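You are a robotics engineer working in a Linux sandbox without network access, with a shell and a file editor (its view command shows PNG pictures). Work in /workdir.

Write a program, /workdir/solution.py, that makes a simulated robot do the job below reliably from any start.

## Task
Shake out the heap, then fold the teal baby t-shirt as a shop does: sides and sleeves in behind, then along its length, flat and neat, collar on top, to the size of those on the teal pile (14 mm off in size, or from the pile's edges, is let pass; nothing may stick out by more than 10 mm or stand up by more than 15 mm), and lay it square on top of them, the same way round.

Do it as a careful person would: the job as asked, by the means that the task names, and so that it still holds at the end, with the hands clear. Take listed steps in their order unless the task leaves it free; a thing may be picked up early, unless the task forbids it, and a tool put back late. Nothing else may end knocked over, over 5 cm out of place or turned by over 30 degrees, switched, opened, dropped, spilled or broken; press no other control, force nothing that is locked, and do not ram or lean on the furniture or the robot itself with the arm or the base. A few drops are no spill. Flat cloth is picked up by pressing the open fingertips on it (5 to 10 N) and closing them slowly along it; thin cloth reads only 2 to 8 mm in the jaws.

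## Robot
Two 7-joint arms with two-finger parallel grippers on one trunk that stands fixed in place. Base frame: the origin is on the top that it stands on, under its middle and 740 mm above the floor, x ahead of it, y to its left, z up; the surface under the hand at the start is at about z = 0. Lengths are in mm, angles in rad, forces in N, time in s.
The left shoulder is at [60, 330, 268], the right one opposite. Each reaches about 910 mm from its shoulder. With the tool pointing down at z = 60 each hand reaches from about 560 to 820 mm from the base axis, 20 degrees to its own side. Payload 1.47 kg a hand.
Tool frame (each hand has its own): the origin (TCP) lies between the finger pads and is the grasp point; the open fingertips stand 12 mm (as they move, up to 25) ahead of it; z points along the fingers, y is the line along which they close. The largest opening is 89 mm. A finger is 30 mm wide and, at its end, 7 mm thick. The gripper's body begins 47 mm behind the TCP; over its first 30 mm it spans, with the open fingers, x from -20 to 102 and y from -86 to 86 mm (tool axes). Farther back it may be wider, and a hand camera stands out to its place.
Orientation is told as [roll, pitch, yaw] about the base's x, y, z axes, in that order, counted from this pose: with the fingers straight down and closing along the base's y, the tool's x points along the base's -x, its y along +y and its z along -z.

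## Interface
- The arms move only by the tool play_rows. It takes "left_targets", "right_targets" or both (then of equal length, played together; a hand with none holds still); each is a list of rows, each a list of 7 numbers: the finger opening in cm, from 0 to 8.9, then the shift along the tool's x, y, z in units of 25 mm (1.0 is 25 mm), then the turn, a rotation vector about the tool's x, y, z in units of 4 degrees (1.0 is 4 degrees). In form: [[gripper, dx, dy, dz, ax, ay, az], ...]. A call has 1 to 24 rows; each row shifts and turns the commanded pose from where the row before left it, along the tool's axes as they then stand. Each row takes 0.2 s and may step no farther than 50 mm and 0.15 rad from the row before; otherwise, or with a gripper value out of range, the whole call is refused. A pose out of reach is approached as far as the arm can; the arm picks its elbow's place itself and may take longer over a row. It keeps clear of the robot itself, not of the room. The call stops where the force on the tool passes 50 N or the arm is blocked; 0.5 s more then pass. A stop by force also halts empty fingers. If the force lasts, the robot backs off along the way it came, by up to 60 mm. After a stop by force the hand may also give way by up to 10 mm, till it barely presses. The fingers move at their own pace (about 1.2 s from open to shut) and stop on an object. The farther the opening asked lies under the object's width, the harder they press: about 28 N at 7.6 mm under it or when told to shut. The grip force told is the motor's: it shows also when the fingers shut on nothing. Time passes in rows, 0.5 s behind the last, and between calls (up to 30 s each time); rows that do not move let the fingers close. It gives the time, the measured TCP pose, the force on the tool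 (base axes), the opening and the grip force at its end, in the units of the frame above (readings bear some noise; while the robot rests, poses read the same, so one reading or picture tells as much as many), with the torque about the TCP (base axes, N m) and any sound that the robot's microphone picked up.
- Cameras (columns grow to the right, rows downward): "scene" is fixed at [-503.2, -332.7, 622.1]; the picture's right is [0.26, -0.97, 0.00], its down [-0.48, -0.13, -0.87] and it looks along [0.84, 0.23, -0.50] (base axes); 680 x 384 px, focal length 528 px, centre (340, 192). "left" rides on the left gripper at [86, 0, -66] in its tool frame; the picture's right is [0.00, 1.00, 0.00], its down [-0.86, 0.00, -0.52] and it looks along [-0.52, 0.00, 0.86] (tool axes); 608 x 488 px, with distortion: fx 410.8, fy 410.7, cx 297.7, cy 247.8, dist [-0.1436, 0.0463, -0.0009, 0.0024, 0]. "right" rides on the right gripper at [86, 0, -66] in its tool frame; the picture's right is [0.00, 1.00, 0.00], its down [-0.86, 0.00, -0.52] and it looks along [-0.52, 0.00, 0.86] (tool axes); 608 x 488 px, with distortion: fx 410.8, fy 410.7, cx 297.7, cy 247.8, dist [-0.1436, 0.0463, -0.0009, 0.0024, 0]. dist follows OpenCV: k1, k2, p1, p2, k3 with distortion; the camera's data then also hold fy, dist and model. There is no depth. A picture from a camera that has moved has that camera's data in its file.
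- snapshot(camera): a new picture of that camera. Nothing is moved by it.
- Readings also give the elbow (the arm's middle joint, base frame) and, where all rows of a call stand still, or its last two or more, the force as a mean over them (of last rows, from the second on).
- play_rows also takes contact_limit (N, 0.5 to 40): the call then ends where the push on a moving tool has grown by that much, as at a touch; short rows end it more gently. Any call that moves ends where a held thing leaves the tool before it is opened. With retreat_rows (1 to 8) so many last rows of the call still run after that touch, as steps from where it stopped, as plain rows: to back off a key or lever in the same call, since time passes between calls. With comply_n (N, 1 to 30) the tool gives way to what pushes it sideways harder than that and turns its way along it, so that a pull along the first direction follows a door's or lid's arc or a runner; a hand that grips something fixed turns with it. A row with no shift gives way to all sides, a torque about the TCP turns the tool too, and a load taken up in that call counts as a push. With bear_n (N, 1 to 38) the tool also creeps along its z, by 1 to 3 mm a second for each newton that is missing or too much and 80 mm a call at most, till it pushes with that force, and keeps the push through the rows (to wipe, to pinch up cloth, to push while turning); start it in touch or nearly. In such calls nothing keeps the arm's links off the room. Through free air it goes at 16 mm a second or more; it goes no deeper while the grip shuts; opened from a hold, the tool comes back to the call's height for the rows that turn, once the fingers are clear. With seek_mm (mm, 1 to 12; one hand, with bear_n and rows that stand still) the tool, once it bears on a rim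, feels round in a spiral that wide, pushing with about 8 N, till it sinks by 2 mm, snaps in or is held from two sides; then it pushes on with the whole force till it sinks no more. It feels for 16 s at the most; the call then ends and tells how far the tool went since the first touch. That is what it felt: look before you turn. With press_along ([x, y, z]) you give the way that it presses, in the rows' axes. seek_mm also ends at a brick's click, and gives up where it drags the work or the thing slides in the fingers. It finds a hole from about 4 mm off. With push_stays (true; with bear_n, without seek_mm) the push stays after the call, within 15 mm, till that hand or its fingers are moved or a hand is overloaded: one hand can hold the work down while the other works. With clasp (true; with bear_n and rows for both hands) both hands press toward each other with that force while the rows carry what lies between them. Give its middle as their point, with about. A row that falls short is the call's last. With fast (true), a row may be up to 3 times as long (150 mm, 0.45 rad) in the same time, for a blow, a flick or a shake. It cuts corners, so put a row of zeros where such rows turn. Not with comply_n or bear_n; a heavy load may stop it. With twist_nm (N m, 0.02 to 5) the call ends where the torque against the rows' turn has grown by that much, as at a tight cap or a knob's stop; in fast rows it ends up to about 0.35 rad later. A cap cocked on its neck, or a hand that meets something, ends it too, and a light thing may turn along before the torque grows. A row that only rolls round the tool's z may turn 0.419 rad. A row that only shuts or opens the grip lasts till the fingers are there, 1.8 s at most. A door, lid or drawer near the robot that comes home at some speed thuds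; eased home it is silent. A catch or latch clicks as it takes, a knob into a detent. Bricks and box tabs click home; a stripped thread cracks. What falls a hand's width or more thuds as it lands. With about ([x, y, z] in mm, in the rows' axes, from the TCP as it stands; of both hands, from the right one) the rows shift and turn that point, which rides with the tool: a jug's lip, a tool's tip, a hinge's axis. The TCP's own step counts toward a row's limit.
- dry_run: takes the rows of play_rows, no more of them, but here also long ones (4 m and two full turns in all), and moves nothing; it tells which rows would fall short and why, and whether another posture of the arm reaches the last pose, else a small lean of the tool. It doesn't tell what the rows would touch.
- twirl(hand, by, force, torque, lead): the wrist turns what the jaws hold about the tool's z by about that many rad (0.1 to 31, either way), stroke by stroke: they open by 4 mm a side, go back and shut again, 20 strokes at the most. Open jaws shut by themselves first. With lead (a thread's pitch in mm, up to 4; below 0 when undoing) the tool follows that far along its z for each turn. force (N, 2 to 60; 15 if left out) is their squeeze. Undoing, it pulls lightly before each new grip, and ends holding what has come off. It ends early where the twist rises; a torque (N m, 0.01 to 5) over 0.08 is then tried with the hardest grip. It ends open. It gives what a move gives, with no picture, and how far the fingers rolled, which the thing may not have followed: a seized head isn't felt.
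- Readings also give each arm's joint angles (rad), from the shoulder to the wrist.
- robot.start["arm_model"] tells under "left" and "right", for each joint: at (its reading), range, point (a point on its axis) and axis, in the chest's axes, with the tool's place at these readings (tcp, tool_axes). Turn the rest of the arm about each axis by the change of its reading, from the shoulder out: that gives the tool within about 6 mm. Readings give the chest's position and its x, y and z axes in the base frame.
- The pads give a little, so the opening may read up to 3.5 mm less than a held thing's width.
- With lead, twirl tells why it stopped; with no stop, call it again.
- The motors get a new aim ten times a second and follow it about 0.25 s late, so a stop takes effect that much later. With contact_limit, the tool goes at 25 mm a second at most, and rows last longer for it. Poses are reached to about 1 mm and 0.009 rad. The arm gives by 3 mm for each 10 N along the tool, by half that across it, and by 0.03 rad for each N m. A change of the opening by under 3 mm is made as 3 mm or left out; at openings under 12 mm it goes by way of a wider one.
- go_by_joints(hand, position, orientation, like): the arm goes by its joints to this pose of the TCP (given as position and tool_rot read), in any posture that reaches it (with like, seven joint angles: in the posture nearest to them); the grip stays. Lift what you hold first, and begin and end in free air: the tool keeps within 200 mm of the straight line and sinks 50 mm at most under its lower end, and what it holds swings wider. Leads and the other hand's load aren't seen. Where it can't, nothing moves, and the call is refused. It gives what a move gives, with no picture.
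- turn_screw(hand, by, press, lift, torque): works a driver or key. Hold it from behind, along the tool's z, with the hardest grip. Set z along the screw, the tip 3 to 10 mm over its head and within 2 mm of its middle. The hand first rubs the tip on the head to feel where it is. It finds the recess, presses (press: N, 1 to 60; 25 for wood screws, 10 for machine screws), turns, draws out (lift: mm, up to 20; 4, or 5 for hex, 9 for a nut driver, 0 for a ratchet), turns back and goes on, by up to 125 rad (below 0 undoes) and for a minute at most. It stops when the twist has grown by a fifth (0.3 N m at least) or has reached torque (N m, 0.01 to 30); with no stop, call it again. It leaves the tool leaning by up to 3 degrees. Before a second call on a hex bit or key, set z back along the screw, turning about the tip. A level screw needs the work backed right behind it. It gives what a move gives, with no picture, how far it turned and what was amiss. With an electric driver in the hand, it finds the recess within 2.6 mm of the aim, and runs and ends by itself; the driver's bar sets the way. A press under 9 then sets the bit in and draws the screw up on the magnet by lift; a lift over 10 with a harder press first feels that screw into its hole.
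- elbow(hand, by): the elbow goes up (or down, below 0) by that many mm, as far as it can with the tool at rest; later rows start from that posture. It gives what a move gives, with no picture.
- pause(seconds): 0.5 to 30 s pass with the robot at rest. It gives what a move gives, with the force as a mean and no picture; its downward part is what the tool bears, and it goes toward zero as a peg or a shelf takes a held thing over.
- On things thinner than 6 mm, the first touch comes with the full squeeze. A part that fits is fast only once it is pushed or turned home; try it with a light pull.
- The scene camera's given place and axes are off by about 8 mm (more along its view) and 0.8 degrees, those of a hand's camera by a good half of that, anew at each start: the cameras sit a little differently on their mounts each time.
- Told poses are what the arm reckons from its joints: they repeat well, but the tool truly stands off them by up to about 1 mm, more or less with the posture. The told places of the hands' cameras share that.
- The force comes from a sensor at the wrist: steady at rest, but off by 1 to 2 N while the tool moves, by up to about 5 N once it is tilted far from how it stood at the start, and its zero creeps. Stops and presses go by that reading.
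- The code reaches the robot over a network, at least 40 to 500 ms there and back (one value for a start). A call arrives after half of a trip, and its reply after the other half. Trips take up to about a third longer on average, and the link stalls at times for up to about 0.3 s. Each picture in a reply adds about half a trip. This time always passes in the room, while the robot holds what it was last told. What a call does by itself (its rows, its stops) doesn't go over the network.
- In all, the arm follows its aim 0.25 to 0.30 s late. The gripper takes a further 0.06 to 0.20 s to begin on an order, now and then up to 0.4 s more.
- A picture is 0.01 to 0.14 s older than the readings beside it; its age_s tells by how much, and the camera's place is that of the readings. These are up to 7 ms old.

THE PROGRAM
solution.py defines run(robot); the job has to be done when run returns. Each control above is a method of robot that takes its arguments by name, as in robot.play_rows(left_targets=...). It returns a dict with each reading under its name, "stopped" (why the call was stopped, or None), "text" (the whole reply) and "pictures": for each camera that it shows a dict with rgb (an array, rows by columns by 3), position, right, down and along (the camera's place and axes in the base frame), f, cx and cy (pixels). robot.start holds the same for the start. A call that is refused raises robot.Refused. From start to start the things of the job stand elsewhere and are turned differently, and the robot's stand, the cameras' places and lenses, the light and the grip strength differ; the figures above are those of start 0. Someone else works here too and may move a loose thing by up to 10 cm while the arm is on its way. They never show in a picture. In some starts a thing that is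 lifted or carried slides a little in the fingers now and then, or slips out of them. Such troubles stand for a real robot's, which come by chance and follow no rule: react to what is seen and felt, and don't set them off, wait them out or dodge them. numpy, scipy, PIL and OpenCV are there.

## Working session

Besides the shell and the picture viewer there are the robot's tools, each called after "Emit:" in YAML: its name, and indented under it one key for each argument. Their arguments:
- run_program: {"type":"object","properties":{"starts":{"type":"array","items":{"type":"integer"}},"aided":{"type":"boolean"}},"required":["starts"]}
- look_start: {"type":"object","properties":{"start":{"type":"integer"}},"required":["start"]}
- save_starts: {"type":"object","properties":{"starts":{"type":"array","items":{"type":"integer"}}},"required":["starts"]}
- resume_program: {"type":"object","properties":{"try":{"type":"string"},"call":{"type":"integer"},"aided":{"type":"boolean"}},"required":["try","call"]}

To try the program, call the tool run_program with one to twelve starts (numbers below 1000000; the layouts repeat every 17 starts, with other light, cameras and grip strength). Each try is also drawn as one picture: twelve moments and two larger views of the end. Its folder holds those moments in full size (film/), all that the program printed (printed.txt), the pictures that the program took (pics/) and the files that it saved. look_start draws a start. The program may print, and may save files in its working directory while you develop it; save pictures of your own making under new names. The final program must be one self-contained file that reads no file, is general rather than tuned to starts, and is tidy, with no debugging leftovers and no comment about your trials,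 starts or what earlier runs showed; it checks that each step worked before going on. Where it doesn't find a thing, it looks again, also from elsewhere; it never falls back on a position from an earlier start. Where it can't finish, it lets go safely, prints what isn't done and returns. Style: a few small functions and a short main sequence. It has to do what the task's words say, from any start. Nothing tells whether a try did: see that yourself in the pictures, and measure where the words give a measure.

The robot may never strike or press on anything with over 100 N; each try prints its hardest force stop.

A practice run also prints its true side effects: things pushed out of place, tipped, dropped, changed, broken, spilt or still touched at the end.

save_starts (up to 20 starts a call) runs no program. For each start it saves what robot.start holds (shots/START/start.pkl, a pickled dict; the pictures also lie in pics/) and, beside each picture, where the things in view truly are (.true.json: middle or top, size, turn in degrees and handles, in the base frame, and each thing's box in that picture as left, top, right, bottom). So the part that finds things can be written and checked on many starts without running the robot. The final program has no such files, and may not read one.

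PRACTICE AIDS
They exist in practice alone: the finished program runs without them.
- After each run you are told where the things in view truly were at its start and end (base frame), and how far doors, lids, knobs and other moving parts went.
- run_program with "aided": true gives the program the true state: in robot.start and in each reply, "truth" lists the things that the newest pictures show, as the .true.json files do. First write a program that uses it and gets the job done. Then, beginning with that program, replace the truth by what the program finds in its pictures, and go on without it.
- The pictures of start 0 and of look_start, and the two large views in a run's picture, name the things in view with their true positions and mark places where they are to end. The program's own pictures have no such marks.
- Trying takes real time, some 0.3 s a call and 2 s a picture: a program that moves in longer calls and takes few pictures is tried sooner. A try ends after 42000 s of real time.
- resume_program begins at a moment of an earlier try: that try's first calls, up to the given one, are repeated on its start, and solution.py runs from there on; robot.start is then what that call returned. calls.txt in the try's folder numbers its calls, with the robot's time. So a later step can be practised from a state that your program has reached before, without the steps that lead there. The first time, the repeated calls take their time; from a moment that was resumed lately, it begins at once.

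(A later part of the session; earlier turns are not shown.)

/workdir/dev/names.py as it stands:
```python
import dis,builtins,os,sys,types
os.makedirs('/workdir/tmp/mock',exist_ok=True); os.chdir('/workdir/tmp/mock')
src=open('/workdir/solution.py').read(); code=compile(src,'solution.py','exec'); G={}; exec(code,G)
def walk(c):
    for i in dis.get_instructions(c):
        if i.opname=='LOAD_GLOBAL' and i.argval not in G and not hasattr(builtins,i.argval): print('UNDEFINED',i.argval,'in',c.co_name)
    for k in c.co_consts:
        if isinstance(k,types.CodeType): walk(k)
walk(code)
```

```bash
cd /workdir; cat dev/p3*.py
```

```text
# ---------------------------------------------------------------- the robot at its table

def far(start, goal):
    return norm((goal - start)[[0, 1, 3, 4, 5]]) > 95


def raised(poses, heights):
    return {hand: moved(poses[hand], dz=max(0, z - poses[hand][2])) for hand, z in zip(HANDS, heights)}


class Cell(Arms):
    """The arms with their cameras and what they know of the table."""

    MAP_CENTRE, MAP_HALF = np.array([260.0, -100.0]), (380, 720)

    def __init__(self, robot):
        super().__init__(robot)
        self.mount = {hand: np.zeros(6) for hand in HANDS}
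        self.map_origin = self.MAP_CENTRE - self.MAP_HALF
        self.table = self.room = self.spot = self.shirt_at = self.pile_at = self.pile_top = None
        self.basket_at = self.basket_home = None

    def picture(self, hand):
        return remounted(self.robot.snapshot(camera=hand)["pictures"][hand], self.mount[hand])

    def travel(self, goals):
        """Go to these poses by the safest route through free air; a hand without one keeps out of the way."""
        goals = {**PARKS, **goals}
        routes = [] if any(far(self.at[hand], goals[hand]) for hand in HANDS) else [[goals]]
        for heights, (first, _) in product(((245, 245), (245, 415), (415, 245)), permutations(HANDS)):
            up, aside, over = (raised(poses, heights) for poses in (self.at, PARKS, goals))
            routes += [[up, {**up, first: over[first]}, over, goals],
                       [up, {**up, first: aside[first]}, {**over, first: aside[first]}, over, goals]]
        for stage in min(routes, key=self.risk):
            for hand in HANDS:
                if far(self.at[hand], stage[hand]):
                    self.swing(hand, stage[hand])
            if max(np.abs(stage[hand] - self.at[hand])[:7 if stage is goals else 6].max() for hand in HANDS) > 0.5:
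                self.move(stage, step=80)

    def risk(self, route):
        risk = 0
        for start, goal in zip([self.at] + route, route):
            length = max(norm(goal[hand][:6] - start[hand][:6]) for hand in HANDS)
            if length > 1:
                plan = {hand: arc(hand, start[hand], goal[hand], 12) for hand in HANDS if norm(goal[hand] - start[hand]) > 1}
                margins = self.margins(plan, start, 20)
                risk += np.sum(np.minimum(np.subtract(margins, 15), 0) ** 2) + length + 100
        return risk

    def margins(self, plan, resting, berth=0):
        """The room that the hands have along their tracks: to things, to the ends of their reach, to each other."""
        room = [min(reach_margin(hand, p), self.clearance(p)) for hand in plan for p in plan[hand]]
        count = len(room) // len(plan)
        pairs = zip(*(plan.get(hand, [resting[hand]] * count) for hand in HANDS))
        return room + [pair_margin(*pair) - berth for pair in pairs]

    def pieces(self, picture, near, z, but):
        """The pieces of cloth on the table that a picture shows, but for those at some place; the nearest to a point first."""
        view = TopView(picture, near, z, (330, 400))
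        teal = grow(grow(view.teal, 2), -2).astype(np.uint8)
        if but is not None:
            cv2.circle(teal, np.round(but - view.origin).astype(int).tolist(), 125, 0, -1)
        pieces = [Cloth(view, c) for c in outlines(teal)]
        return sorted((c for c in pieces if sample(self.table, c.centre - self.map_origin)),
                      key=lambda c: norm(c.centre - near))

    def look(self, at, height, tilt=20.0):
        """A picture from above a point."""
        hand = "left" if at[1] > -100 else "right"
        over = np.clip(at, [190, -750], [400, 450]) if at[0] > 105 else at
        poses = [view_pose(over, height, 180 + turn * SIDE[hand], tilt) for turn in (0, -30, -60, -90, 30)]
        self.travel({hand: max(poses, key=lambda p: min(reach_margin(hand, p), self.clearance(p), 15))})
        self.robot.pause(seconds=0.5)
        return self.picture(hand)

    def find(self, near, z, height, but=None):
        """The piece of cloth nearest to a point; it is looked for from several places."""
        for attempt in range(5):
            picture = self.look(near + 70 * (attempt > 1) * direction(120 * attempt), min(height + 60 * attempt, 560))
            for cloth in self.pieces(picture, near, z, but)[:1]:
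                near = cloth.centre
                if cloth.whole or attempt == 4:
                    return cloth
        raise Setback("the cloth is not to be seen")

    def find_shirt(self, z=2.0, height=520):
        cloth = self.find(self.shirt_at, z, height, self.pile_at)
        self.shirt_at = cloth.centre
        return cloth

    def relief(self, at, floor):
        """Two pictures from side by side, and the height of everything round a point."""
        return Relief([self.look(at + [25, aside], floor + 315, 24) for aside in (45, -45)], at, floor)

    def posts(self):
        return np.vstack([POSTS, [*self.pile_at, 115, 32]])

    def clearance(self, p):
        """The gap between a hand and what stands on the table, which is taken to lean away upward."""
        if self.room is None:
            return post_margin(p)
        fingers = Frame(p[:2], direction(p[3])).place(list(product((-15, 15), (-p[6] / 2 - 7, p[6] / 2 + 7))))
        centres = np.vstack([spheres(p), np.c_[fingers, [p[2]] * 4]])
        room = sample(self.room, centres[:, :2] - self.map_origin) - np.r_[HAND_SHAPE[:, 3], [3] * 4]
        return min(post_margin(p, self.posts()), (room + 0.33 * centres[:, 2] + 3 * np.maximum(centres[:, 2] - 320, 0)).min())

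    def assign(self, *choices, need=-8):
        """Give each track of the best choice the hand, and the way round, that leave the most room."""
        plans = []
        for rank, tracks in enumerate(choices):
            for hands, turns in product(permutations(HANDS, len(tracks)), product((0, 180), repeat=len(tracks))):
                plan = {hand: np.array(track) for hand, track in zip(hands, tracks)}
                for (hand, track), turn in zip(plan.items(), turns):
                    middle = track.mean(0)
                    track[:, 3] += wrist_yaw(hand, middle, middle[3] + turn) - middle[3]
                    track[:] = [within_reach(hand, p) for p in track]
                margins = self.margins(plan, PARKS)
                stretch = sum(norm(track[0, :2] - BASE[hand]) for hand, track in plan.items())
                plans.append((min(margins), np.minimum(margins, 40).mean() - 0.005 * sum(turns) - 0.01 * stretch - 2 * rank, plan))
        least, _, plan = max(plans, key=lambda p: 3 * min(p[0], 10) + p[1])
        log("  assign least %.0f" % least, {h: t[0, :4].round().tolist() for h, t in plan.items()})
        return plan if least > need else None

    def pinch(self, plan, least=1.1):
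        """Set the open fingertips on the cloth at each track's first pose, and close them on the way to its second.
        A hand whose jaws read less than `least` tries again, lower."""
        self.travel({hand: moved(track[0], dz=105) for hand, track in plan.items()})
        closing = ((0, 6), (0, 6), (0, 0), (0, 0), (0.2, 0), (0.4, 0), (0.6, 0), (1, 0))
        unsure = plan
        for lower in (0, 1.2, 2.4):
            self.move({hand: [moved(track[0] + share * (track[1] - track[0]), dz=dz - lower) for share, dz in closing]
                       for hand, track in unsure.items()}, step=12)
            unsure = {hand: track for hand, track in plan.items() if self.opening(hand) < least}
            if not unsure:
                break
        self.check_hold(plan)

    def check_hold(self, hands):
        if any(self.opening(hand) < 1.1 for hand in hands):
            raise Setback("there is no cloth in the jaws")

    def carry(self, plan, first=2, last=None, step=45.0):
        self.move({hand: track[first:last] for hand, track in plan.items()}, step)
        self.check_hold(plan)

    def press(self, hand, p, force):
        """Bring the fingertips down from a pose above the cloth until they press on it."""
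        self.travel({hand: moved(p, dz=50)})
        self.move({hand: p}, step=12)
        self.move({hand: moved(p, dz=-44)}, step=4, contact_limit=force)

    def release(self, hands, way):
        """Open, and in rising brush the held edge out along `way`, as far as there is room."""
        paths = {}
        for hand in hands:
            at = moved(self.at[hand], opening=24)
            brush = way * np.clip(1 + self.clearance(moved(at, way, 10)) / norm(way), 0, 1)
            paths[hand] = [moved(at, share * brush, dz) for share, dz in ((0, 0), (0, 0), (0.6, 2), (1, 25), (1, 110))]
        self.move(paths)

    def let_go(self):
        """Open the jaws, and rise clear of the table."""
        for hand in HANDS:
            at = moved(self.at[hand], opening=max(self.at[hand][6], 30))
            with suppress(Setback):
                self.move({hand: [at, at, at, moved(at, dz=max(0, 130 - at[2]))]})


def overview(cell):
    """Look the table over and calibrate the cameras. Gives, for each picture, maps of what shows as bare table,
    as teal and as anything else, and of where nothing stands as high as a basket."""
    stations = [([280, 100], [280, -520], 520, 180), ([280, 210], [280, -330], 420, 95),
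                ([430, 120], [430, -300], 480, 265), ([280, 330], [280, -150], 520, 180)]
    pictures, maps = {hand: [] for hand in HANDS}, []
    for *places, height, yaw in stations:
        cell.travel({hand: view_pose(at, height, yaw) for hand, at in zip(HANDS, places)})
        for hand in HANDS:
            pictures[hand].append(cell.robot.snapshot(camera=hand)["pictures"][hand])
    for hand, y in zip(HANDS, (150, -350)):
        cell.mount[hand] = mount_error(pictures[hand], np.array([260, y]))
        for picture in pictures[hand]:
            view = TopView(remounted(picture, cell.mount[hand]), cell.MAP_CENTRE, 2, cell.MAP_HALF)
            bare = view.bare_table()
            maps.append([bare, view.teal, view.seen & ~view.teal, view.raised(bare | view.teal, 70)])
    return [np.sum(layers, axis=0, dtype=np.uint8) for layers in zip(*maps)]


def survey(cell):
    """Find the shirt, the pile and room to work."""
    bare, teal, plain, low = overview(cell)
    cell.table = filled(cv2.convexHull(np.concatenate(outlines(bare > 0, 20000)))[:, 0], bare.shape)
    pieces = [c for c in outlines(opened((teal > 0) & (bare == 0), 6)) if cell.table[filled(c, bare.shape)].mean() > 0.7][:2]
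    if len(pieces) < (2 if cell.pile_at is None else 1):
        raise Setback("the shirt and the pile are not both to be seen")
    hulls = [cv2.convexHull(c)[:, 0] for c in pieces]
    boxes = [cv2.minAreaRect(hull) for hull in hulls]
    places = [cell.map_origin + box[0] for box in boxes]
    log("pieces", [(p.round().tolist(), cv2.contourArea(h), round(cv2.contourArea(h) / np.prod(cv2.minAreaRect(h)[1]), 2), round(cv2.contourArea(c) / np.prod(cv2.minAreaRect(h)[1]), 2)) for p, h, c in zip(places, hulls, pieces)])
    if cell.pile_at is None:
        cell.pile_at = places[np.argmax([cv2.contourArea(hull) ** 1.2 / np.prod(box[1]) for hull, box in zip(hulls, boxes)])]
    cell.shirt_at, *others = sorted(places, key=lambda at: -norm(at - cell.pile_at))
    cell.pile_at = others[0] if others else cell.pile_at
    cloth = grow(np.any([filled(hull, bare.shape) for hull in hulls], axis=0), 12)
    behind = np.arange(bare.shape[1]) + cell.map_origin[0] < 0
    cell.room = -depth_map(grow(grow((2 * bare >= plain.clip(1)) & (low > 0) | cloth | behind, 14), -14))
    cell.spot = work_spot(cell)


def room_for(cell, spot, outline):
    """How far an outline, laid out in a frame, stays from everything else."""
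    places, posts = spot.place(outline), cell.posts()
    return min(sample(cell.room, places - cell.map_origin).min(), (norm(places[:, None] - posts[:, :2]) - posts[:, 2]).min())


def work_spot(cell):
    """The best place between the arms for the spread shirt and the hands at its sleeves, if there is one."""
    half = np.vstack([np.linspace(a, b, 12) for a, b in pairwise([[0, 0], [0, 126], [245, 230], [298, 114], [LENGTH, 45]])])
    outline = np.vstack([half, half * [1, -1]]) - [LENGTH / 2, 0]
    spots = [Frame(at, direction(turn)) for *at, turn in product(range(200, 330, 2), (0, 20, -20, 40, -40), (0, 10, -10))]
    best = max(spots, key=lambda s: min(room_for(cell, s, outline), 25) - 0.2 * abs(s.origin[1]) - 0.4 * abs(heading(s.along)))
    return best if room_for(cell, best, outline) > -25 else None


# ---------------------------------------------------------------- making room

def find_basket(cell):
    """The axes at the middle of the basket, which shows as a ring of wicker."""
    ring = np.pad(np.pad(np.zeros(BASKET[1::-1] - 56, np.float32), 28, constant_values=1), 20)
    for aside in (0, 70, -140, 140):
        view = TopView(cell.look(cell.basket_at + [0, aside], 520), cell.basket_at, BASKET[2])
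        wicker = np.float32(view.seen & view.rough() & (view.tint > -0.07))
        basket, likeness = recognise(ring, view, Frame(cell.basket_at, [1, 0]), 190, wicker)
        log("basket", basket.origin.round(), round(heading(basket.along)), round(likeness, 2))
        if likeness > 0.5:
            cell.basket_at = basket.origin
            return basket
    raise Setback("the basket is not to be seen")


def carry_basket(cell, basket, goal):
    """Take the basket by its inner wall and carry it low, round the corner in front of its own place."""
    hand = "left" if cell.basket_home.origin[1] > 0 else "right"
    inward = -SIDE[hand]
    corner = Frame([min(basket.origin[0], goal.origin[0]) + 20, cell.basket_home.origin[1]], goal.along)
    way = [pose(f.place([0, inward * (BASKET[1] / 2 - 12)]), BASKET[2] - 36, 180 + heading(f.along), 0,
                8 * f.along + 12 * inward * f.side) for f in (basket, corner, goal)]
    cell.travel({hand: moved(way[0], dz=110, opening=50)})
    cell.move({hand: [moved(way[0], opening=50)] + [way[0]] * 3}, step=12)
    cell.check_hold([hand])
    try:
        cell.move({hand: [moved(p, dz=55) for p in way]}, step=20)
        truth_now(cell, "basket%.0f" % cell.reading["time_s"], True)
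    finally:
        cell.basket_at = cell.at[hand][:2] + basket.origin - way[0][:2]
        cell.move({hand: moved(cell.at[hand], dz=way[0][2] - cell.at[hand][2])}, step=5, contact_limit=8)
        cell.move({hand: [moved(cell.at[hand], dz=dz, opening=50) for dz in (0, 0, 0, 110)]}, step=20)


def move_basket(cell, goal):
    for attempt in range(4):
        basket = find_basket(cell)
        if norm(basket.origin - goal.origin) < 20 and abs(basket.turn_to(goal)) < 10:
            return
        if attempt < 3:
            carry_basket(cell, basket, goal)
    raise Setback("the basket does not stand where it should")


def set_basket_aside(cell):
    """Take the basket from between the arms to a free place outside them."""
    if cell.basket_home is None:
        cell.basket_at = np.array([400.0, 0.0])
        cell.basket_home = find_basket(cell)
    outline = np.array(list(product((-1, 0, 1), repeat=2))) * BASKET[:2] / 2
    spots = [Frame([x, np.copysign(480, cell.basket_home.origin[1])], [1, 0]) for x in range(230, 450, 4)]
    best = max(spots, key=lambda spot: room_for(cell, spot, outline))
    if room_for(cell, best, outline) < -15:
        raise Setback("there is no free place for the basket")
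    move_basket(cell, best)


def put_basket_back(cell):
    move_basket(cell, cell.basket_home)
```

```bash
cd /workdir; cat dev/p4*.py dev/p5*.py
```

```text
# ---------------------------------------------------------------- shaking out

def grip(at, yaw, opening, slide, z=0.5):
    """The open and the shut pose of a pinch that slides a little as it closes."""
    return [pose(at, z, yaw, opening), pose(at + slide, z, yaw)]


def nip(at, way, opening, lean=0.0, z=0.5):
    """The open and the shut pose of a grip on an edge: one finger stands on `at`, the other comes along `way` to meet it.
    With a lean, the moving finger (or, below 0, the standing one) is the lower one and stays at z."""
    return [pose(at - way * width / 2, z + (width / 2 + 4) * np.sin(np.radians(abs(lean))), heading(way) + 90, width, -lean * way)
            for width in (opening, 0)]


def shake(cell, hands):
    flicks = [(55, 30), (-55, 30)] * 2 + [(0, 70), (0, -50)] * 2 + [(0, 0)] * 3
    cell.move({hand: [moved(cell.at[hand], (dx, 0), dz) for dx, dz in flicks] for hand in hands}, step=145)


def lift_and_lay(cell, plan, shaken=True):
    """Each track holds the grip, three poses on the way up, and the way down onto the table."""
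    cell.pinch(plan)
    cell.carry(plan, last=5)
    if shaken:
        shake(cell, plan)
    cell.carry(plan, first=5)
    track = next(iter(plan.values()))
    cell.release(plan, 22 * unit(track[-1, :2] - track[-2, :2]))
    cell.shirt_at = cell.spot.origin


def one_hand_plan(cell, grasp):
    """Hang the shirt from one grip and draw it out to the left: a tip of it then lies at its right end."""
    at, z, yaw = grasp[1][:2], grasp[1][2], grasp[1][3]
    middle, start, end = cell.spot.place([[0, 0], [0, -165], [0, 185]])
    lift = grasp + [pose(at, z + 75, yaw), pose(at + 45 * unit(middle - at), 275 + 3 * z, yaw)]
    choices = [[lift + [pose(over, z, turned) for over, z in ((middle, 415), (start, 375), (start, 340), (end, 10))]]
               for turned in yaw + wrap(270 - yaw) + np.array([0, 180, -180])]
    return cell.assign(choices[0]) or cell.assign(*choices[1:])


def one_tip_plan(cell, cloth, skip, near=None):
    """Take the most promising tip that is within reach, or the one nearest to a point."""
    def promise(corner):
        at = cloth.outline[corner[0]]
        stitched = np.take(cloth.stitched, corner[0] + np.arange(-20, 21), mode="wrap").mean()
        return 100 * stitched + corner[2] / 2 + norm(at - cloth.centre) if near is None else -norm(at - near)

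    tips = sorted(cloth.corners(), key=promise, reverse=True)
    for i, inward, _ in tips[skip % 3 * (near is None):] + tips:
        at = cloth.outline[i] + 16 * inward
        plan = one_hand_plan(cell, grip(at, heading(inward), 36, 8 * unit(cloth.centre - at)))
        if plan:
            return plan


def two_hand_plan(cell, places, slides, drop, span, start, end):
    """Tracks that lay out what hangs `drop` mm below two grips, between two distances along the work spot."""
    choices, middle = [], places.mean(0)
    turn = wrap(heading(cell.spot.side) - heading(places[1] - places[0]), 180)
    for inset, skew in product((0, 10, 20), (0, 15, 35, -35)):
        first, last = (cell.spot.place([x - np.sign(x) * inset / 2, 0]) for x in (start, end))
        top = 0.1 * cell.spot.origin + 0.9 * last
        way = [(top, drop + 60), (cell.spot.origin, drop + 100), (first, drop + 60), (first, drop + 22), (last, 6.5)]
        choices.append([])
        for place, slide in zip(places, slides):
            aside = span / 2 * direction(heading(place - middle) + turn)
            yaw = heading(middle - place) - skew * np.sign(aside[1])
            choices[-1].append(grip(place, yaw, 30, slide) + [pose(place + 0.7 * (top - middle), 0.67 * drop, yaw)]
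                               + [pose(at + aside, z, yaw + turn) for at, z in way])
    return cell.assign(*choices)


def two_tips_plan(cell, cloth, apart):
    tips = cloth.farthest_tips(apart)
    places = np.array([at + 13 * unit(cloth.points[norm(cloth.points - at) < 40].mean(0) - at) for at in tips])
    slides, span = [8 * unit(cloth.centre - at) for at in places], norm(places[1] - places[0])
    return two_hand_plan(cell, places, slides, 213.5, span, -172, 68) if span > 200 else None


def hem_plan(cell, cloth, frame):
    """Lift the shirt by its hem and draw it toward the robot again."""
    places = cloth.nearest(frame.place([[-20, 146], [-20, -146]])) + 13 * np.outer([-1, 1], frame.side) + 3 * frame.along
    return two_hand_plan(cell, places, [15 * frame.along] * 2, 293.5, HEM - 26, 170, -150)


def collar_plan(cell, neck, body):
    """Turn back the shoulders, which have flopped onto the shirt; the fingers skim over the layers under them."""
    return cell.assign(*[[fold_track(neck.place([39, side]), body.place([end, side]), 40, 7, arch=1.0, z=5.2, lean=1.5)
                          for side in (77, -77)] for end in range(313, 272, -8)])


def next_step(cell, cloth, done, attempt):
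    """The name and the plan of the first step that suits what shows of the shirt and the steps done, and has room."""
    body, misfit = fit_body(cloth)
    shaped = misfit < 12
    hem = cloth.stitched_edge(HEM - 40, HEM + 25) if not shaped else None if cloth.face_up else body
    neck = hem is body and flopped_collar(cloth, body)
    cuff = cloth.stitched_edge(50, 95) if len(done) > 1 else None
    sleeve = body.place([250, -230 if cloth.face_up else 230]) if shaped else cuff and cuff.origin + 0.2 * (cuff.origin - cloth.centre)
    steps = (("collar", 2, neck, lambda: collar_plan(cell, neck, body)),
             ("hem", 2, hem, lambda: hem_plan(cell, cloth, hem)),
             ("two tips", 3, not shaped and done[-1] in ("one tip", "collar"), lambda: two_tips_plan(cell, cloth, 0)),
             ("across", 3, not shaped and done[-1] in ("two tips", "across"), lambda: two_tips_plan(cell, cloth, 150)),
             ("one tip", 2, True, lambda: one_tip_plan(cell, cloth, attempt, sleeve)))
    for name, most, suits, planner in steps:
        plan = suits and done.count(name) < most and planner()
        if plan:
            return name, plan
    raise Setback("there is no room to lift the shirt")


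def spread_face_down(cell):
    """Shake the shirt out until it lies flat with its print underneath and its hem toward the robot."""
    done = ["nothing"]
    for attempt in range(16):
        cloth = cell.find_shirt()
        body, misfit = fit_body(cloth)
        log("sleeves", np.abs(np.percentile(body.local(cloth.outline)[:, 1], [0, 100])).round(), round(misfit), round(fit_pattern(cloth, body)[1]), "hem", body.origin.round(), round(heading(body.along)), "UP" * cloth.face_up)
        if misfit < 12 and not cloth.face_up and lies_flat(cloth, body):
            return cloth, fit_pattern(cloth, body)[0]
        check_time(cell)
        name, plan = next_step(cell, cloth, done, attempt)
        log("WAY", name)
        done = [name] if name == "one tip" else done + [name]
        try:
            if name == "collar":
                fold_over(cell, plan, body.along, least=0)
            else:
                lift_and_lay(cell, plan, shaken=name != "hem")
        except Setback as trouble:
            print(f"Spreading goes on after a setback: {trouble}.")
            log("  SETBACK", trouble)
            done.append("failed")
            cell.let_go()
    raise Setback("the shirt would not spread out flat")


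# ---------------------------------------------------------------- folding

def fold_track(start, end, opening, last_z, arch=0.8, z=0.5, lean=0):
    """A grip whose inner finger stands on `start`, and the arc that takes it over to `end`."""
    way, radius = unit(end - start), norm(end - start) / 2
    track = nip(start, way, opening, lean, z)
    for angle in np.linspace(0, np.pi, 9)[1:]:
        height = arch * radius * np.sin(angle) + last_z * min(1, 2 * angle / np.pi)
        track.append(pose(start + way * radius * (1 - np.cos(angle)), height, track[0][3]))
    return track


def fold_over(cell, plan, way, least=1.1):
    cell.pinch(plan, least)
    cell.carry(plan)
    cell.release(plan, 26 * way)


def slide(cell, start, goal, height, force=8, overshoot=0):
    """Press on the folded shirt with open fingers, and shift and turn it from one frame to another."""
    turn = start.turn_to(goal)
    turn += overshoot * np.sign(turn)
    plan = cell.assign(*[[np.linspace(pose(start.origin, height, yaw, OPEN), pose(goal.origin, height, yaw + turn, OPEN), 7)]
                         for yaw in heading(start.along) + np.array([90, 135, 45, 0] if abs(turn) > 1 else [0, 90])])
    if not plan:
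        raise Setback("there is no room to slide the shirt")
    for hand, track in plan.items():
        cell.press(hand, track[0], force)
        cell.move({hand: cell.at[hand] + track[1:] - track[0]}, step=25)
        cell.move({hand: moved(cell.at[hand], dz=90)})


def fold_side(cell, cloth, frame, side, line):
    """Turn one side and its sleeve over; `line` gives the fold's distance from the middle along the shirt."""
    local = frame.local(cloth.outline) * [1, side]
    sleeve = local[local[:, 1] > local[:, 1].max() - 12].mean(0)

    def track(along, edge, slack, last_z):
        start, end = edge - 22, 2 * line(along) - (edge - 22) + slack
        return fold_track(frame.place([along, side * start]), frame.place([along, side * end]), 28, last_z)

    arm = track(sleeve[0] - 5, sleeve[1], 8, 10)
    seams = [track(along, np.max(side * np.array(edges(cloth, frame, along))), 0, 7) for along in (22, 40, 58)]
    plan = cell.assign(*[(arm, seam) for seam in seams])
    if not plan:
        raise Setback("there is no room to fold a side in")
    fold_over(cell, plan, -side * frame.side)


def find_strip(cell, along):
    """The shirt with its sides folded in, the axes at its hem, and its length."""
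    cloth = cell.find_shirt(z=6)
    middle, size = box(cloth, along)
    frame = Frame(middle.place([-size[0] / 2, 0]), middle.along)
    log("strip", size.round(), frame.origin.round(), [np.round(edges(cloth, frame, at)).astype(int).tolist() for at in range(10, 310, 40)])
    return cloth, frame, size[0]


def fold_sides(cell, cloth, frame, width, side):
    """Fold in the given side, and then the other. The first will trail on the way to the pile and slacken
    at the hem, so it is taken in a little more there."""
    taper = np.poly1d([5 / 240, -5])
    fold_side(cell, cloth, frame, side, taper + width / 2)
    cloth = cell.find_shirt(z=4)
    frame, _ = fit_pattern(cloth, frame, folded=side)
    stations = np.arange(20, 290, 30)
    first = np.poly1d(np.polyfit(stations, [np.max(side * np.array(edges(cloth, frame, at))) for at in stations], 1))
    log("edges", [np.round(edges(cloth, frame, at)).astype(int).tolist() for at in range(10, 310, 40)])
    fold_side(cell, cloth, frame, -side, lambda along: np.clip(width + taper(along) - first(along), width / 2 - 8, width / 2 + 8))
    return find_strip(cell, frame.along)


def find_packet(cell):
    cloth = cell.find_shirt(z=12, height=330)
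    return cloth, *box(cloth, print_direction(cloth))


def half_fold_plan(cell, cloth, frame, length, need):
    """Bring the shoulders over onto the hem. They go up first, which draws the hem in by about 45 mm."""
    tracks = []
    for side in (64, -64):
        inset = np.clip(length / 2 + 162 - far_end(cloth, frame, side, 24), 0, 12)
        held, end = length / 2 + 127 - inset, 91 + inset
        way = [(held - 4, 45), (held - 5, 90), (held - 6, 125), (0.73 * held + 0.27 * end, 120),
               (0.43 * held + 0.57 * end, 103), (end + 36, 62), (end, 20)]
        grasp = nip(frame.place([held, side]), -frame.along, 36)
        tracks.append(grasp + [pose(frame.place([along, side]), z, grasp[0][3]) for along, z in way])
    return cell.assign(tracks, need=need)


def find_hem(cell, frame):
    """The middle of the hem in a frame, seen past the raised shoulders."""
    view = TopView(cell.picture("left"), frame.place([45, 0]), 6, (110, 110))
    local = frame.local(np.argwhere(opened(view.teal, 3))[:, ::-1] + view.origin)
    if len(local) < 500:
        raise Setback("the hem is not to be seen")
    hem = np.percentile(local[:, 0], 3)
    return np.array([hem, np.percentile(local[local[:, 0] < hem + 30, 1], [2, 98]).mean()])


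def fold_in_half(cell, cloth, frame, length):
    plan = half_fold_plan(cell, cloth, frame, length, 1)
    if not plan:
        grasp = Frame(frame.place([90, 0]), frame.along)
        slide(cell, grasp, Frame(grasp.origin - (cell.spot.local(frame.origin)[0] + 194) * frame.along, frame.along), 36)
        cloth, frame, length = find_strip(cell, frame.along)
        plan = half_fold_plan(cell, cloth, frame, length, -8)
    if not plan:
        raise Setback("there is no room to fold the shirt in half")
    cell.pinch(plan, 3.0)
    cell.carry(plan, last=-2)
    hem = find_hem(cell, frame)
    log("hem at", hem.round(), frame.place(hem).round())
    shift = frame.place(np.clip(hem - [45, 0], -15, 15)) - frame.origin
    cell.carry({hand: [moved(p, shift) for p in track] for hand, track in plan.items()}, first=-2)
    cell.release(plan, -26 * frame.along)
    cell.shirt_at = frame.place(hem + [length / 4, 0])


def turn_round(cell, stage):
    """Slide the folded shirt on the table until it lies the way of a frame."""
    for _ in range(3):
        cloth, packet, size = find_packet(cell)
        log("packet", packet.origin.round(), round(heading(packet.along)), size.round())
        if abs(packet.turn_to(stage)) < 18:
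            return cloth, packet, size
        slide(cell, packet, stage, 42, overshoot=10)
        cell.shirt_at = stage.origin
    raise Setback("the folded shirt would not turn")


def collar_lies_flat(cloth, packet):
    """A collar that stands up, or has flopped onto the chest, casts deep shadows."""
    bee = Frame(cloth.yellow.mean(0), packet.along)
    collar, chest = (patch(cloth.view, bee, along, 65, cloth.view.light) for along in ((72, 115), (40, 60)))
    log("collar", round(np.percentile(collar, 3) / np.median(chest), 2))
    return np.percentile(collar, 3) > 0.69 * np.median(chest)


def hem_beyond_collar(cloth):
    """How far the hem shows from under the collar. The print lies 13 mm above the level of the view."""
    packet, size = box(cloth, print_direction(cloth))
    bee, camera = cloth.yellow.mean(0), cloth.view.picture["position"]
    bee += (camera[:2] - bee) * 13 / (camera[2] - cloth.view.level)
    return size[0] / 2 - packet.local(bee)[0] - PRINT_TO_COLLAR


def smooth_collar(cell, cloth, packet, side, push):
    """Pin the chest down with one finger while the other opens over the collar and strokes it outward.
    Pushing on a little shifts the top layer toward the hem's edge."""
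    wide, shut = nip(Frame(cloth.yellow.mean(0), packet.along).place([46, side]), -packet.along, OPEN, -10, 5)
    for hand, track in (cell.assign([[shut, moved(wide, push * packet.along)]]) or {}).items():
        cell.travel({hand: moved(track[0], dz=100)})
        cell.move({hand: track[0]}, step=12)
        cell.move({hand: track[1]}, step=5)
        cell.move({hand: moved(track[1], dz=90)})


def finished_packet(cell, stage, wanted):
    """The folded shirt, turned round. It must have the size wanted, and its collar must lie flat and level with the hem."""
    for attempt in range(4):
        cloth, packet, size = turn_round(cell, stage)
        hem_shows = hem_beyond_collar(cloth)
        log("staged", (size - wanted).round(), "bee", (hem_shows + PRINT_TO_COLLAR).round())
        if collar_lies_flat(cloth, packet) and hem_shows < 9:
            if np.abs(size - wanted + [0, 3]).max() > 12.5:
                raise Setback("the folded shirt is not of the pile's size")
            return cloth, packet, size
        if attempt < 3:
            log("SWEEP")
            smooth_collar(cell, cloth, packet, (0, 40, -40)[attempt], np.clip(hem_shows - 4, 0, 14))
    raise Setback("the collar does not lie flat and level with the hem")
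```

```bash
cd /workdir; cat dev/p6*.py dev/p7*.py; cat dev/m18.py dev/l2.py dev/build.sh dev/final.sh
```

```text
# ---------------------------------------------------------------- stacking

def find_pile(cell):
    """The pile's top shirt, its axes and its size."""
    if cell.pile_top is None:
        cell.pile_at = cell.find(cell.pile_at, 30, 380).centre
        cell.pile_top = np.percentile(cell.relief(cell.pile_at, 20).within(Frame(cell.pile_at, [1, 0]), 120)[:, 2], 90)
    cloth = cell.find(cell.pile_at, cell.pile_top - 20, 330)
    cell.pile_at = cloth.centre
    return cloth, *box(cloth, print_direction(cloth))


def nearest_base(at):
    return min(BASE.values(), key=lambda base: norm(at - base))


class Approach:
    """How the folded shirt is drawn onto the pile: one side first or, if the pile lies between the arms, fold first.
    It sets out from `stage` and travels at `angle` to its length. On the way it widens and lags in turning."""

    def __init__(self, cell, pile):
        self.side = np.sign(pile.side @ (pile.origin - cell.spot.origin))
        if abs(pile.origin[1]) > BASE["left"][1]:
            self.stage, self.angle, self.axis = Frame(cell.spot.origin - [15, 20], [1, 0]), 90 * self.side, 1
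            self.widening, self.lag = 13.5, np.interp(heading(pile.along), (0, 25), (0.5, 4))
        else:
            self.stage, self.angle, self.axis = Frame(pile.place([225, 0]), pile.along), 180, 0
            self.widening, self.lag = 5, 0


def drag_plan(cell, packet, size, pile, approach):
    """Take the packet by one edge, draw it round the arm's base and up onto the pile. Its other edge never
    leaves the ground, which keeps the folds shut."""
    front, held, base = packet.turned(approach.angle), size[approach.axis] / 2 - 34, nearest_base(pile.origin)
    # Leaning away from the arm's base as well keeps the wrist from straightening out.
    away = 6 * np.sign(front.side @ (packet.origin - base)) * front.side
    track = [p + [0, 0, 1, 0, *away, 0] for p in nip(front.place([held, 0]), -front.along, 44, 14)]
    yaw, turn, way = track[0][3], packet.turn_to(pile), pile.turned(approach.angle).along
    ramp = [pose(pile.place([-2, 0]) + (held + by) * way, cell.pile_top + z, yaw + turn + approach.lag, 0, lean * way)
            for by, z, lean in ((-116, 87, 12), (-71, 90, 14), (-41, 90, 20), (-10, 59, 28), (16, 14, 35))]
    start = front.place([held + 20, 0])
    asides = np.outer(np.arange(-72, 73, 4), across(unit(ramp[0][:2] - start)))
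    for share in np.linspace(0, 0.875, 8):
        options = start + share * (ramp[0][:2] - start) + asides * (share > 0)
        turned = turn * np.clip(2 * share - 0.8, 0, 1)
        lean = 12 * front.turned(turned).along
        gap = np.minimum(norm(options - base) - 174, norm(options + 4.7 * lean - base) - 178)
        room = np.minimum(sample(cell.room, options - cell.map_origin), 105) + 3 * np.minimum(gap, 0)
        height = np.interp(share, (0, 0.45), (35, 115))
        track.append(pose(options[np.argmax(room - 0.2 * norm(asides))], height, yaw + turned, 0, lean))
    return cell.assign([track + ramp])


def dragged_pile(cell, hand, before, pile, way):
    """The axes of the pile's top shirt, which may have been dragged along since a picture. Its uncovered half tells."""
    half = Frame(pile.origin + 36 * way, way)
    face = patch(TopView(before, half.origin, cell.pile_top - 2), half, (-20, 20), 70)
    found, likeness = recognise(face, TopView(cell.picture(hand), half.origin, cell.pile_top - 2), half, 40)
    now = Frame(found.place([-36, 0]), pile.along).turned(half.turn_to(found))
    log("PILE SHIFT", pile.local(now.origin).round(), round(wrap(heading(now.along) - heading(pile.along))), round(likeness, 2))
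    return now if likeness > 0.6 and (now.origin - pile.origin) @ way > 5 else pile


def lay_on_pile(cell, plan, before, pile, size, approach):
    """Draw the packet onto the pile's top shirt, and push that back if it has come along. Gives its axes then."""
    (hand, track), = plan.items()
    way = pile.turned(approach.angle).along
    cell.pinch(plan, 5.5)
    truth_now(cell, "drag0")
    cell.carry(plan, last=-4, step=25)
    truth_now(cell, "drag1")
    cell.carry(plan, first=-4, last=-2, step=22)
    now = dragged_pile(cell, hand, before, pile, way)
    track[:, :2] = now.place(pile.local(track[:, :2]))
    track[:, 3] += pile.turn_to(now)
    cell.carry(plan, first=-2, step=22)
    truth_now(cell, "drag2")
    cell.move({hand: [moved(track[-1], out * way, dz, 26) for out, dz in ((0, 0), (6, 0), (26, 2), (46, 8), (60, 100))]})
    shift = (now.origin - pile.origin) @ way
    if shift:
        push_edge(cell, now.origin + (size[approach.axis] / 2 + 8 - shift) * way, way, -12, shift + 25)
    return Frame(now.origin - shift * way, now.along)


def over_pile(cell, at, z, yaw, opening):
    """A pose above the pile, leaned as far as the arm needs so near its base."""
    out = at - nearest_base(at)
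    return pose(at, cell.pile_top + z, yaw, opening, np.clip((215 - norm(out)) / 4, 0, 22) * unit(out))


def pat(cell, pile, at):
    for hand, track in (cell.assign([[over_pile(cell, at, 45, heading(pile.along), 20)]], need=3) or {}).items():
        cell.press(hand, track[0], 10)
        cell.move({hand: moved(cell.at[hand], dz=90)})


def pat_flat(cell, pile, size):
    """Press down what stands up on the shirt. Gives by how much its highest point then stands over the rest."""
    for attempt in range(7):
        relief = cell.relief(pile.origin, cell.pile_top)
        points = relief.within(pile, size - 12) - [0, 0, cell.pile_top]
        peak = points[points[:, 2] >= np.percentile(points[:, 2], 99)]
        *at, height = peak[norm(peak[:, :2] - np.median(peak[:, :2], axis=0)).argmin()]
        excess = height - min(np.median(points[:, 2]), 22)
        log("RELIEF", np.percentile(points[:, 2], [10, 50, 90, 99.5]).round(), pile.local(at).round(), "true", TRUTH.get("top_z", 0) - 40)
        draw_relief(relief, cell.pile_top)
        if attempt == 6 or excess < 8:
            return excess
        pat(cell, pile, at)


def push_edge(cell, goal, out, z, run):
    """Push from outside with shut fingers, at a height over the pile's top, until they stand at the goal."""
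    edge = over_pile(cell, goal, z, heading(out) + 90, 0)
    track = [moved(edge, by * out, dz + norm(edge[4:6]) / 4) for by, dz in ((run, 55 - z), (run, 0), (0, 0), (26, 3), (26, 85 - z))]
    for hand, track in (cell.assign([track]) or {}).items():
        cell.travel({hand: moved(track[0], dz=40)})
        cell.move({hand: track}, step=9)


def tuck_in(cell, outline, pile, size):
    """Push in the part of the shirt that overhangs the pile most; it springs back a little."""
    beyond = np.abs(outline) - size / 2
    worst, axis = np.unravel_index(beyond.argmax(), beyond.shape)
    at = outline[(beyond[:, axis] > beyond.max() - 4) & (norm(outline - outline[worst]) < 30)].mean(0)
    at[axis] = np.sign(at[axis]) * size[axis] / 2
    out = np.sign(at[axis]) * (pile.along, pile.side)[axis]
    log("TUCK", at.round())
    push_edge(cell, pile.place(at) - 6 * out, out, 6, 42)
    pat(cell, pile, pile.place(at) - 15 * out)


def neaten(cell, face, pile, size):
    """Flatten and square the shirt on the pile, and check that its outline and its face are where the pile's are."""
    for attempt in range(4):
        stands_up = pat_flat(cell, pile, size)
        cloth = cell.find(pile.origin, cell.pile_top + 11, 400)
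        outline = pile.local(cloth.outline)
        overhang = np.array([outline.max(0), -outline.min(0)]) - size / 2
        now, likeness = recognise(face, TopView(cloth.view.picture, pile.origin, cell.pile_top + 22), pile)
        shift, turn = np.abs(pile.local(now.origin)), pile.turn_to(now)
        log("ON PILE", pile.local(now.origin).round(), round(turn), round(likeness, 2), "beyond", overhang.ravel().round(), "hem", round(hem_beyond_collar(cloth)))
        judge(cell, cloth)
        if attempt == 3 or not 7 < overhang.max() < 25:
            break
        tuck_in(cell, outline, pile, size)
    if stands_up > 12:
        raise Setback("the shirt does not lie flat on the pile")
    if overhang.max() > 9.5 or overhang.sum(0).max() > 13.5 or likeness < 0.55 or (shift > [9, 12]).any() or abs(turn) > 5.5:
        raise Setback("the shirt does not lie square on the pile")
    if hem_beyond_collar(cloth) > 10:
        raise Setback("the hem sticks out from under the collar")


def undo_folds(cell):
    """Hang the shirt from the middle of its top layer, on the pile or on the table, and lay it out."""
    at, floor = cell.shirt_at, 0
    if norm(at - cell.pile_at) < 130:
        points = cell.relief(cell.pile_at, cell.pile_top).within(Frame(cell.pile_at, [1, 0]), 150)
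        raised = points[points[:, 2] > cell.pile_top + 8, :2]
        at, floor = (raised.mean(0), cell.pile_top) if len(raised) > 1000 else (at, 0)
    if not floor:
        cloth = cell.find_shirt(z=10)
        at = cloth.view.origin + np.unravel_index(depth_map(cloth.mask).argmin(), cloth.mask.shape)[::-1]
    plan = one_hand_plan(cell, grip(at, 90, 44, np.array([8, 0]), floor + 4))
    if not plan:
        raise Setback("there is no room to lift the shirt")
    lift_and_lay(cell, plan)


def stack(cell):
    top_shirt, pile, size = find_pile(cell)
    approach = Approach(cell, pile)
    cloth, packet, packet_size = finished_packet(cell, approach.stage, size)
    face = patch(TopView(cloth.view.picture, packet.origin, 22), packet, (-65, 65), 65)
    plan = drag_plan(cell, packet, packet_size, pile, approach)
    if not plan:
        raise Setback("the pile is out of reach")
    pile = lay_on_pile(cell, plan, top_shirt.view.picture, pile, size, approach)
    neaten(cell, face, pile, size)


# ---------------------------------------------------------------- the job

def fold_and_stack(cell):
    survey(cell)
    if cell.spot is None:
        set_basket_aside(cell)
        survey(cell)
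    if cell.spot is None:
        raise Setback("there is no room between the two arms to spread the shirt")
    log("survey", cell.shirt_at, cell.pile_at, cell.spot.origin, heading(cell.spot.along))
    save_cell(cell)
    if cell.pile_top is not None:
        log("UNDO")
        undo_folds(cell)
    _, pile, size = find_pile(cell)
    log("pile", pile.origin.round(), round(heading(pile.along)), size.round(), cell.pile_top)
    cloth, frame = spread_face_down(cell)
    log("FLAT")
    check_time(cell, 200)
    approach = Approach(cell, pile)
    strip = fold_sides(cell, cloth, frame, size[1] - approach.widening, approach.side)
    fold_in_half(cell, *strip)
    stack(cell)
    log("DONE")


def keep_trying(cell, step, name):
    for _ in range(ROUNDS):
        try:
            step(cell)
            print(f"Done: {name}.")
            return
        except (Setback, ValueError, IndexError) as trouble:  # The last two: a picture lacks what was looked for.
            print(f"This attempt is given up: {trouble}.")
            log("ROUND SETBACK", repr(trouble), traceback.format_exc() * (not isinstance(trouble, Setback)))
            cell.let_go()
        check_time(cell)
    print(f"Not done: {name}.")


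def run(robot):
    cell = Cell(robot)
    keep_trying(cell, fold_and_stack, "folding the shirt and laying it square on the pile")
    if cell.basket_home:
        keep_trying(cell, put_basket_back, "putting the basket back")
    with suppress(Setback):
        cell.travel({})
UNTIL = 750
import sys,glob,os,json
exec(''.join(open(f).read() for f in sorted(glob.glob('/workdir/dev/p[1-7]_*.py'))))
np.set_printoptions(precision=1,suppress=True,linewidth=200)
sys.path.insert(0,'/workdir/dev')
import mock
from mock import loadpic,pics
def log(*a,**k): pass
def show(im): return np.ascontiguousarray(im.transpose(1,0,2)[::-1,::-1])
def surveyed(run='056_start376',first=0):
    cell=Cell(mock.Robot(2,pics(run)[first:]))
    try: survey(cell)
    except Setback as e: print(e)
    return cell
check_time=truth_now=judge=draw_relief=save_cell=lambda *a:None
TRUTH={}
#!/bin/bash
# build.sh main.py  -> debug build
cd /workdir/dev; cat p[1-8]_*.py dbg.py "$@" > ../solution.py; python3 -c "import ast;ast.parse(open('/workdir/solution.py').read())"
python3 /workdir/dev/names.py
#!/bin/bash
# final.sh -> tidy solution.py
cd /workdir/dev; cat p[1-8]_*.py | grep -vE '^\s*(log|truth_now|judge|draw_relief|check_time|save_cell)\(' > ../solution.py; python3 names.py; wc -l ../solution.py
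```

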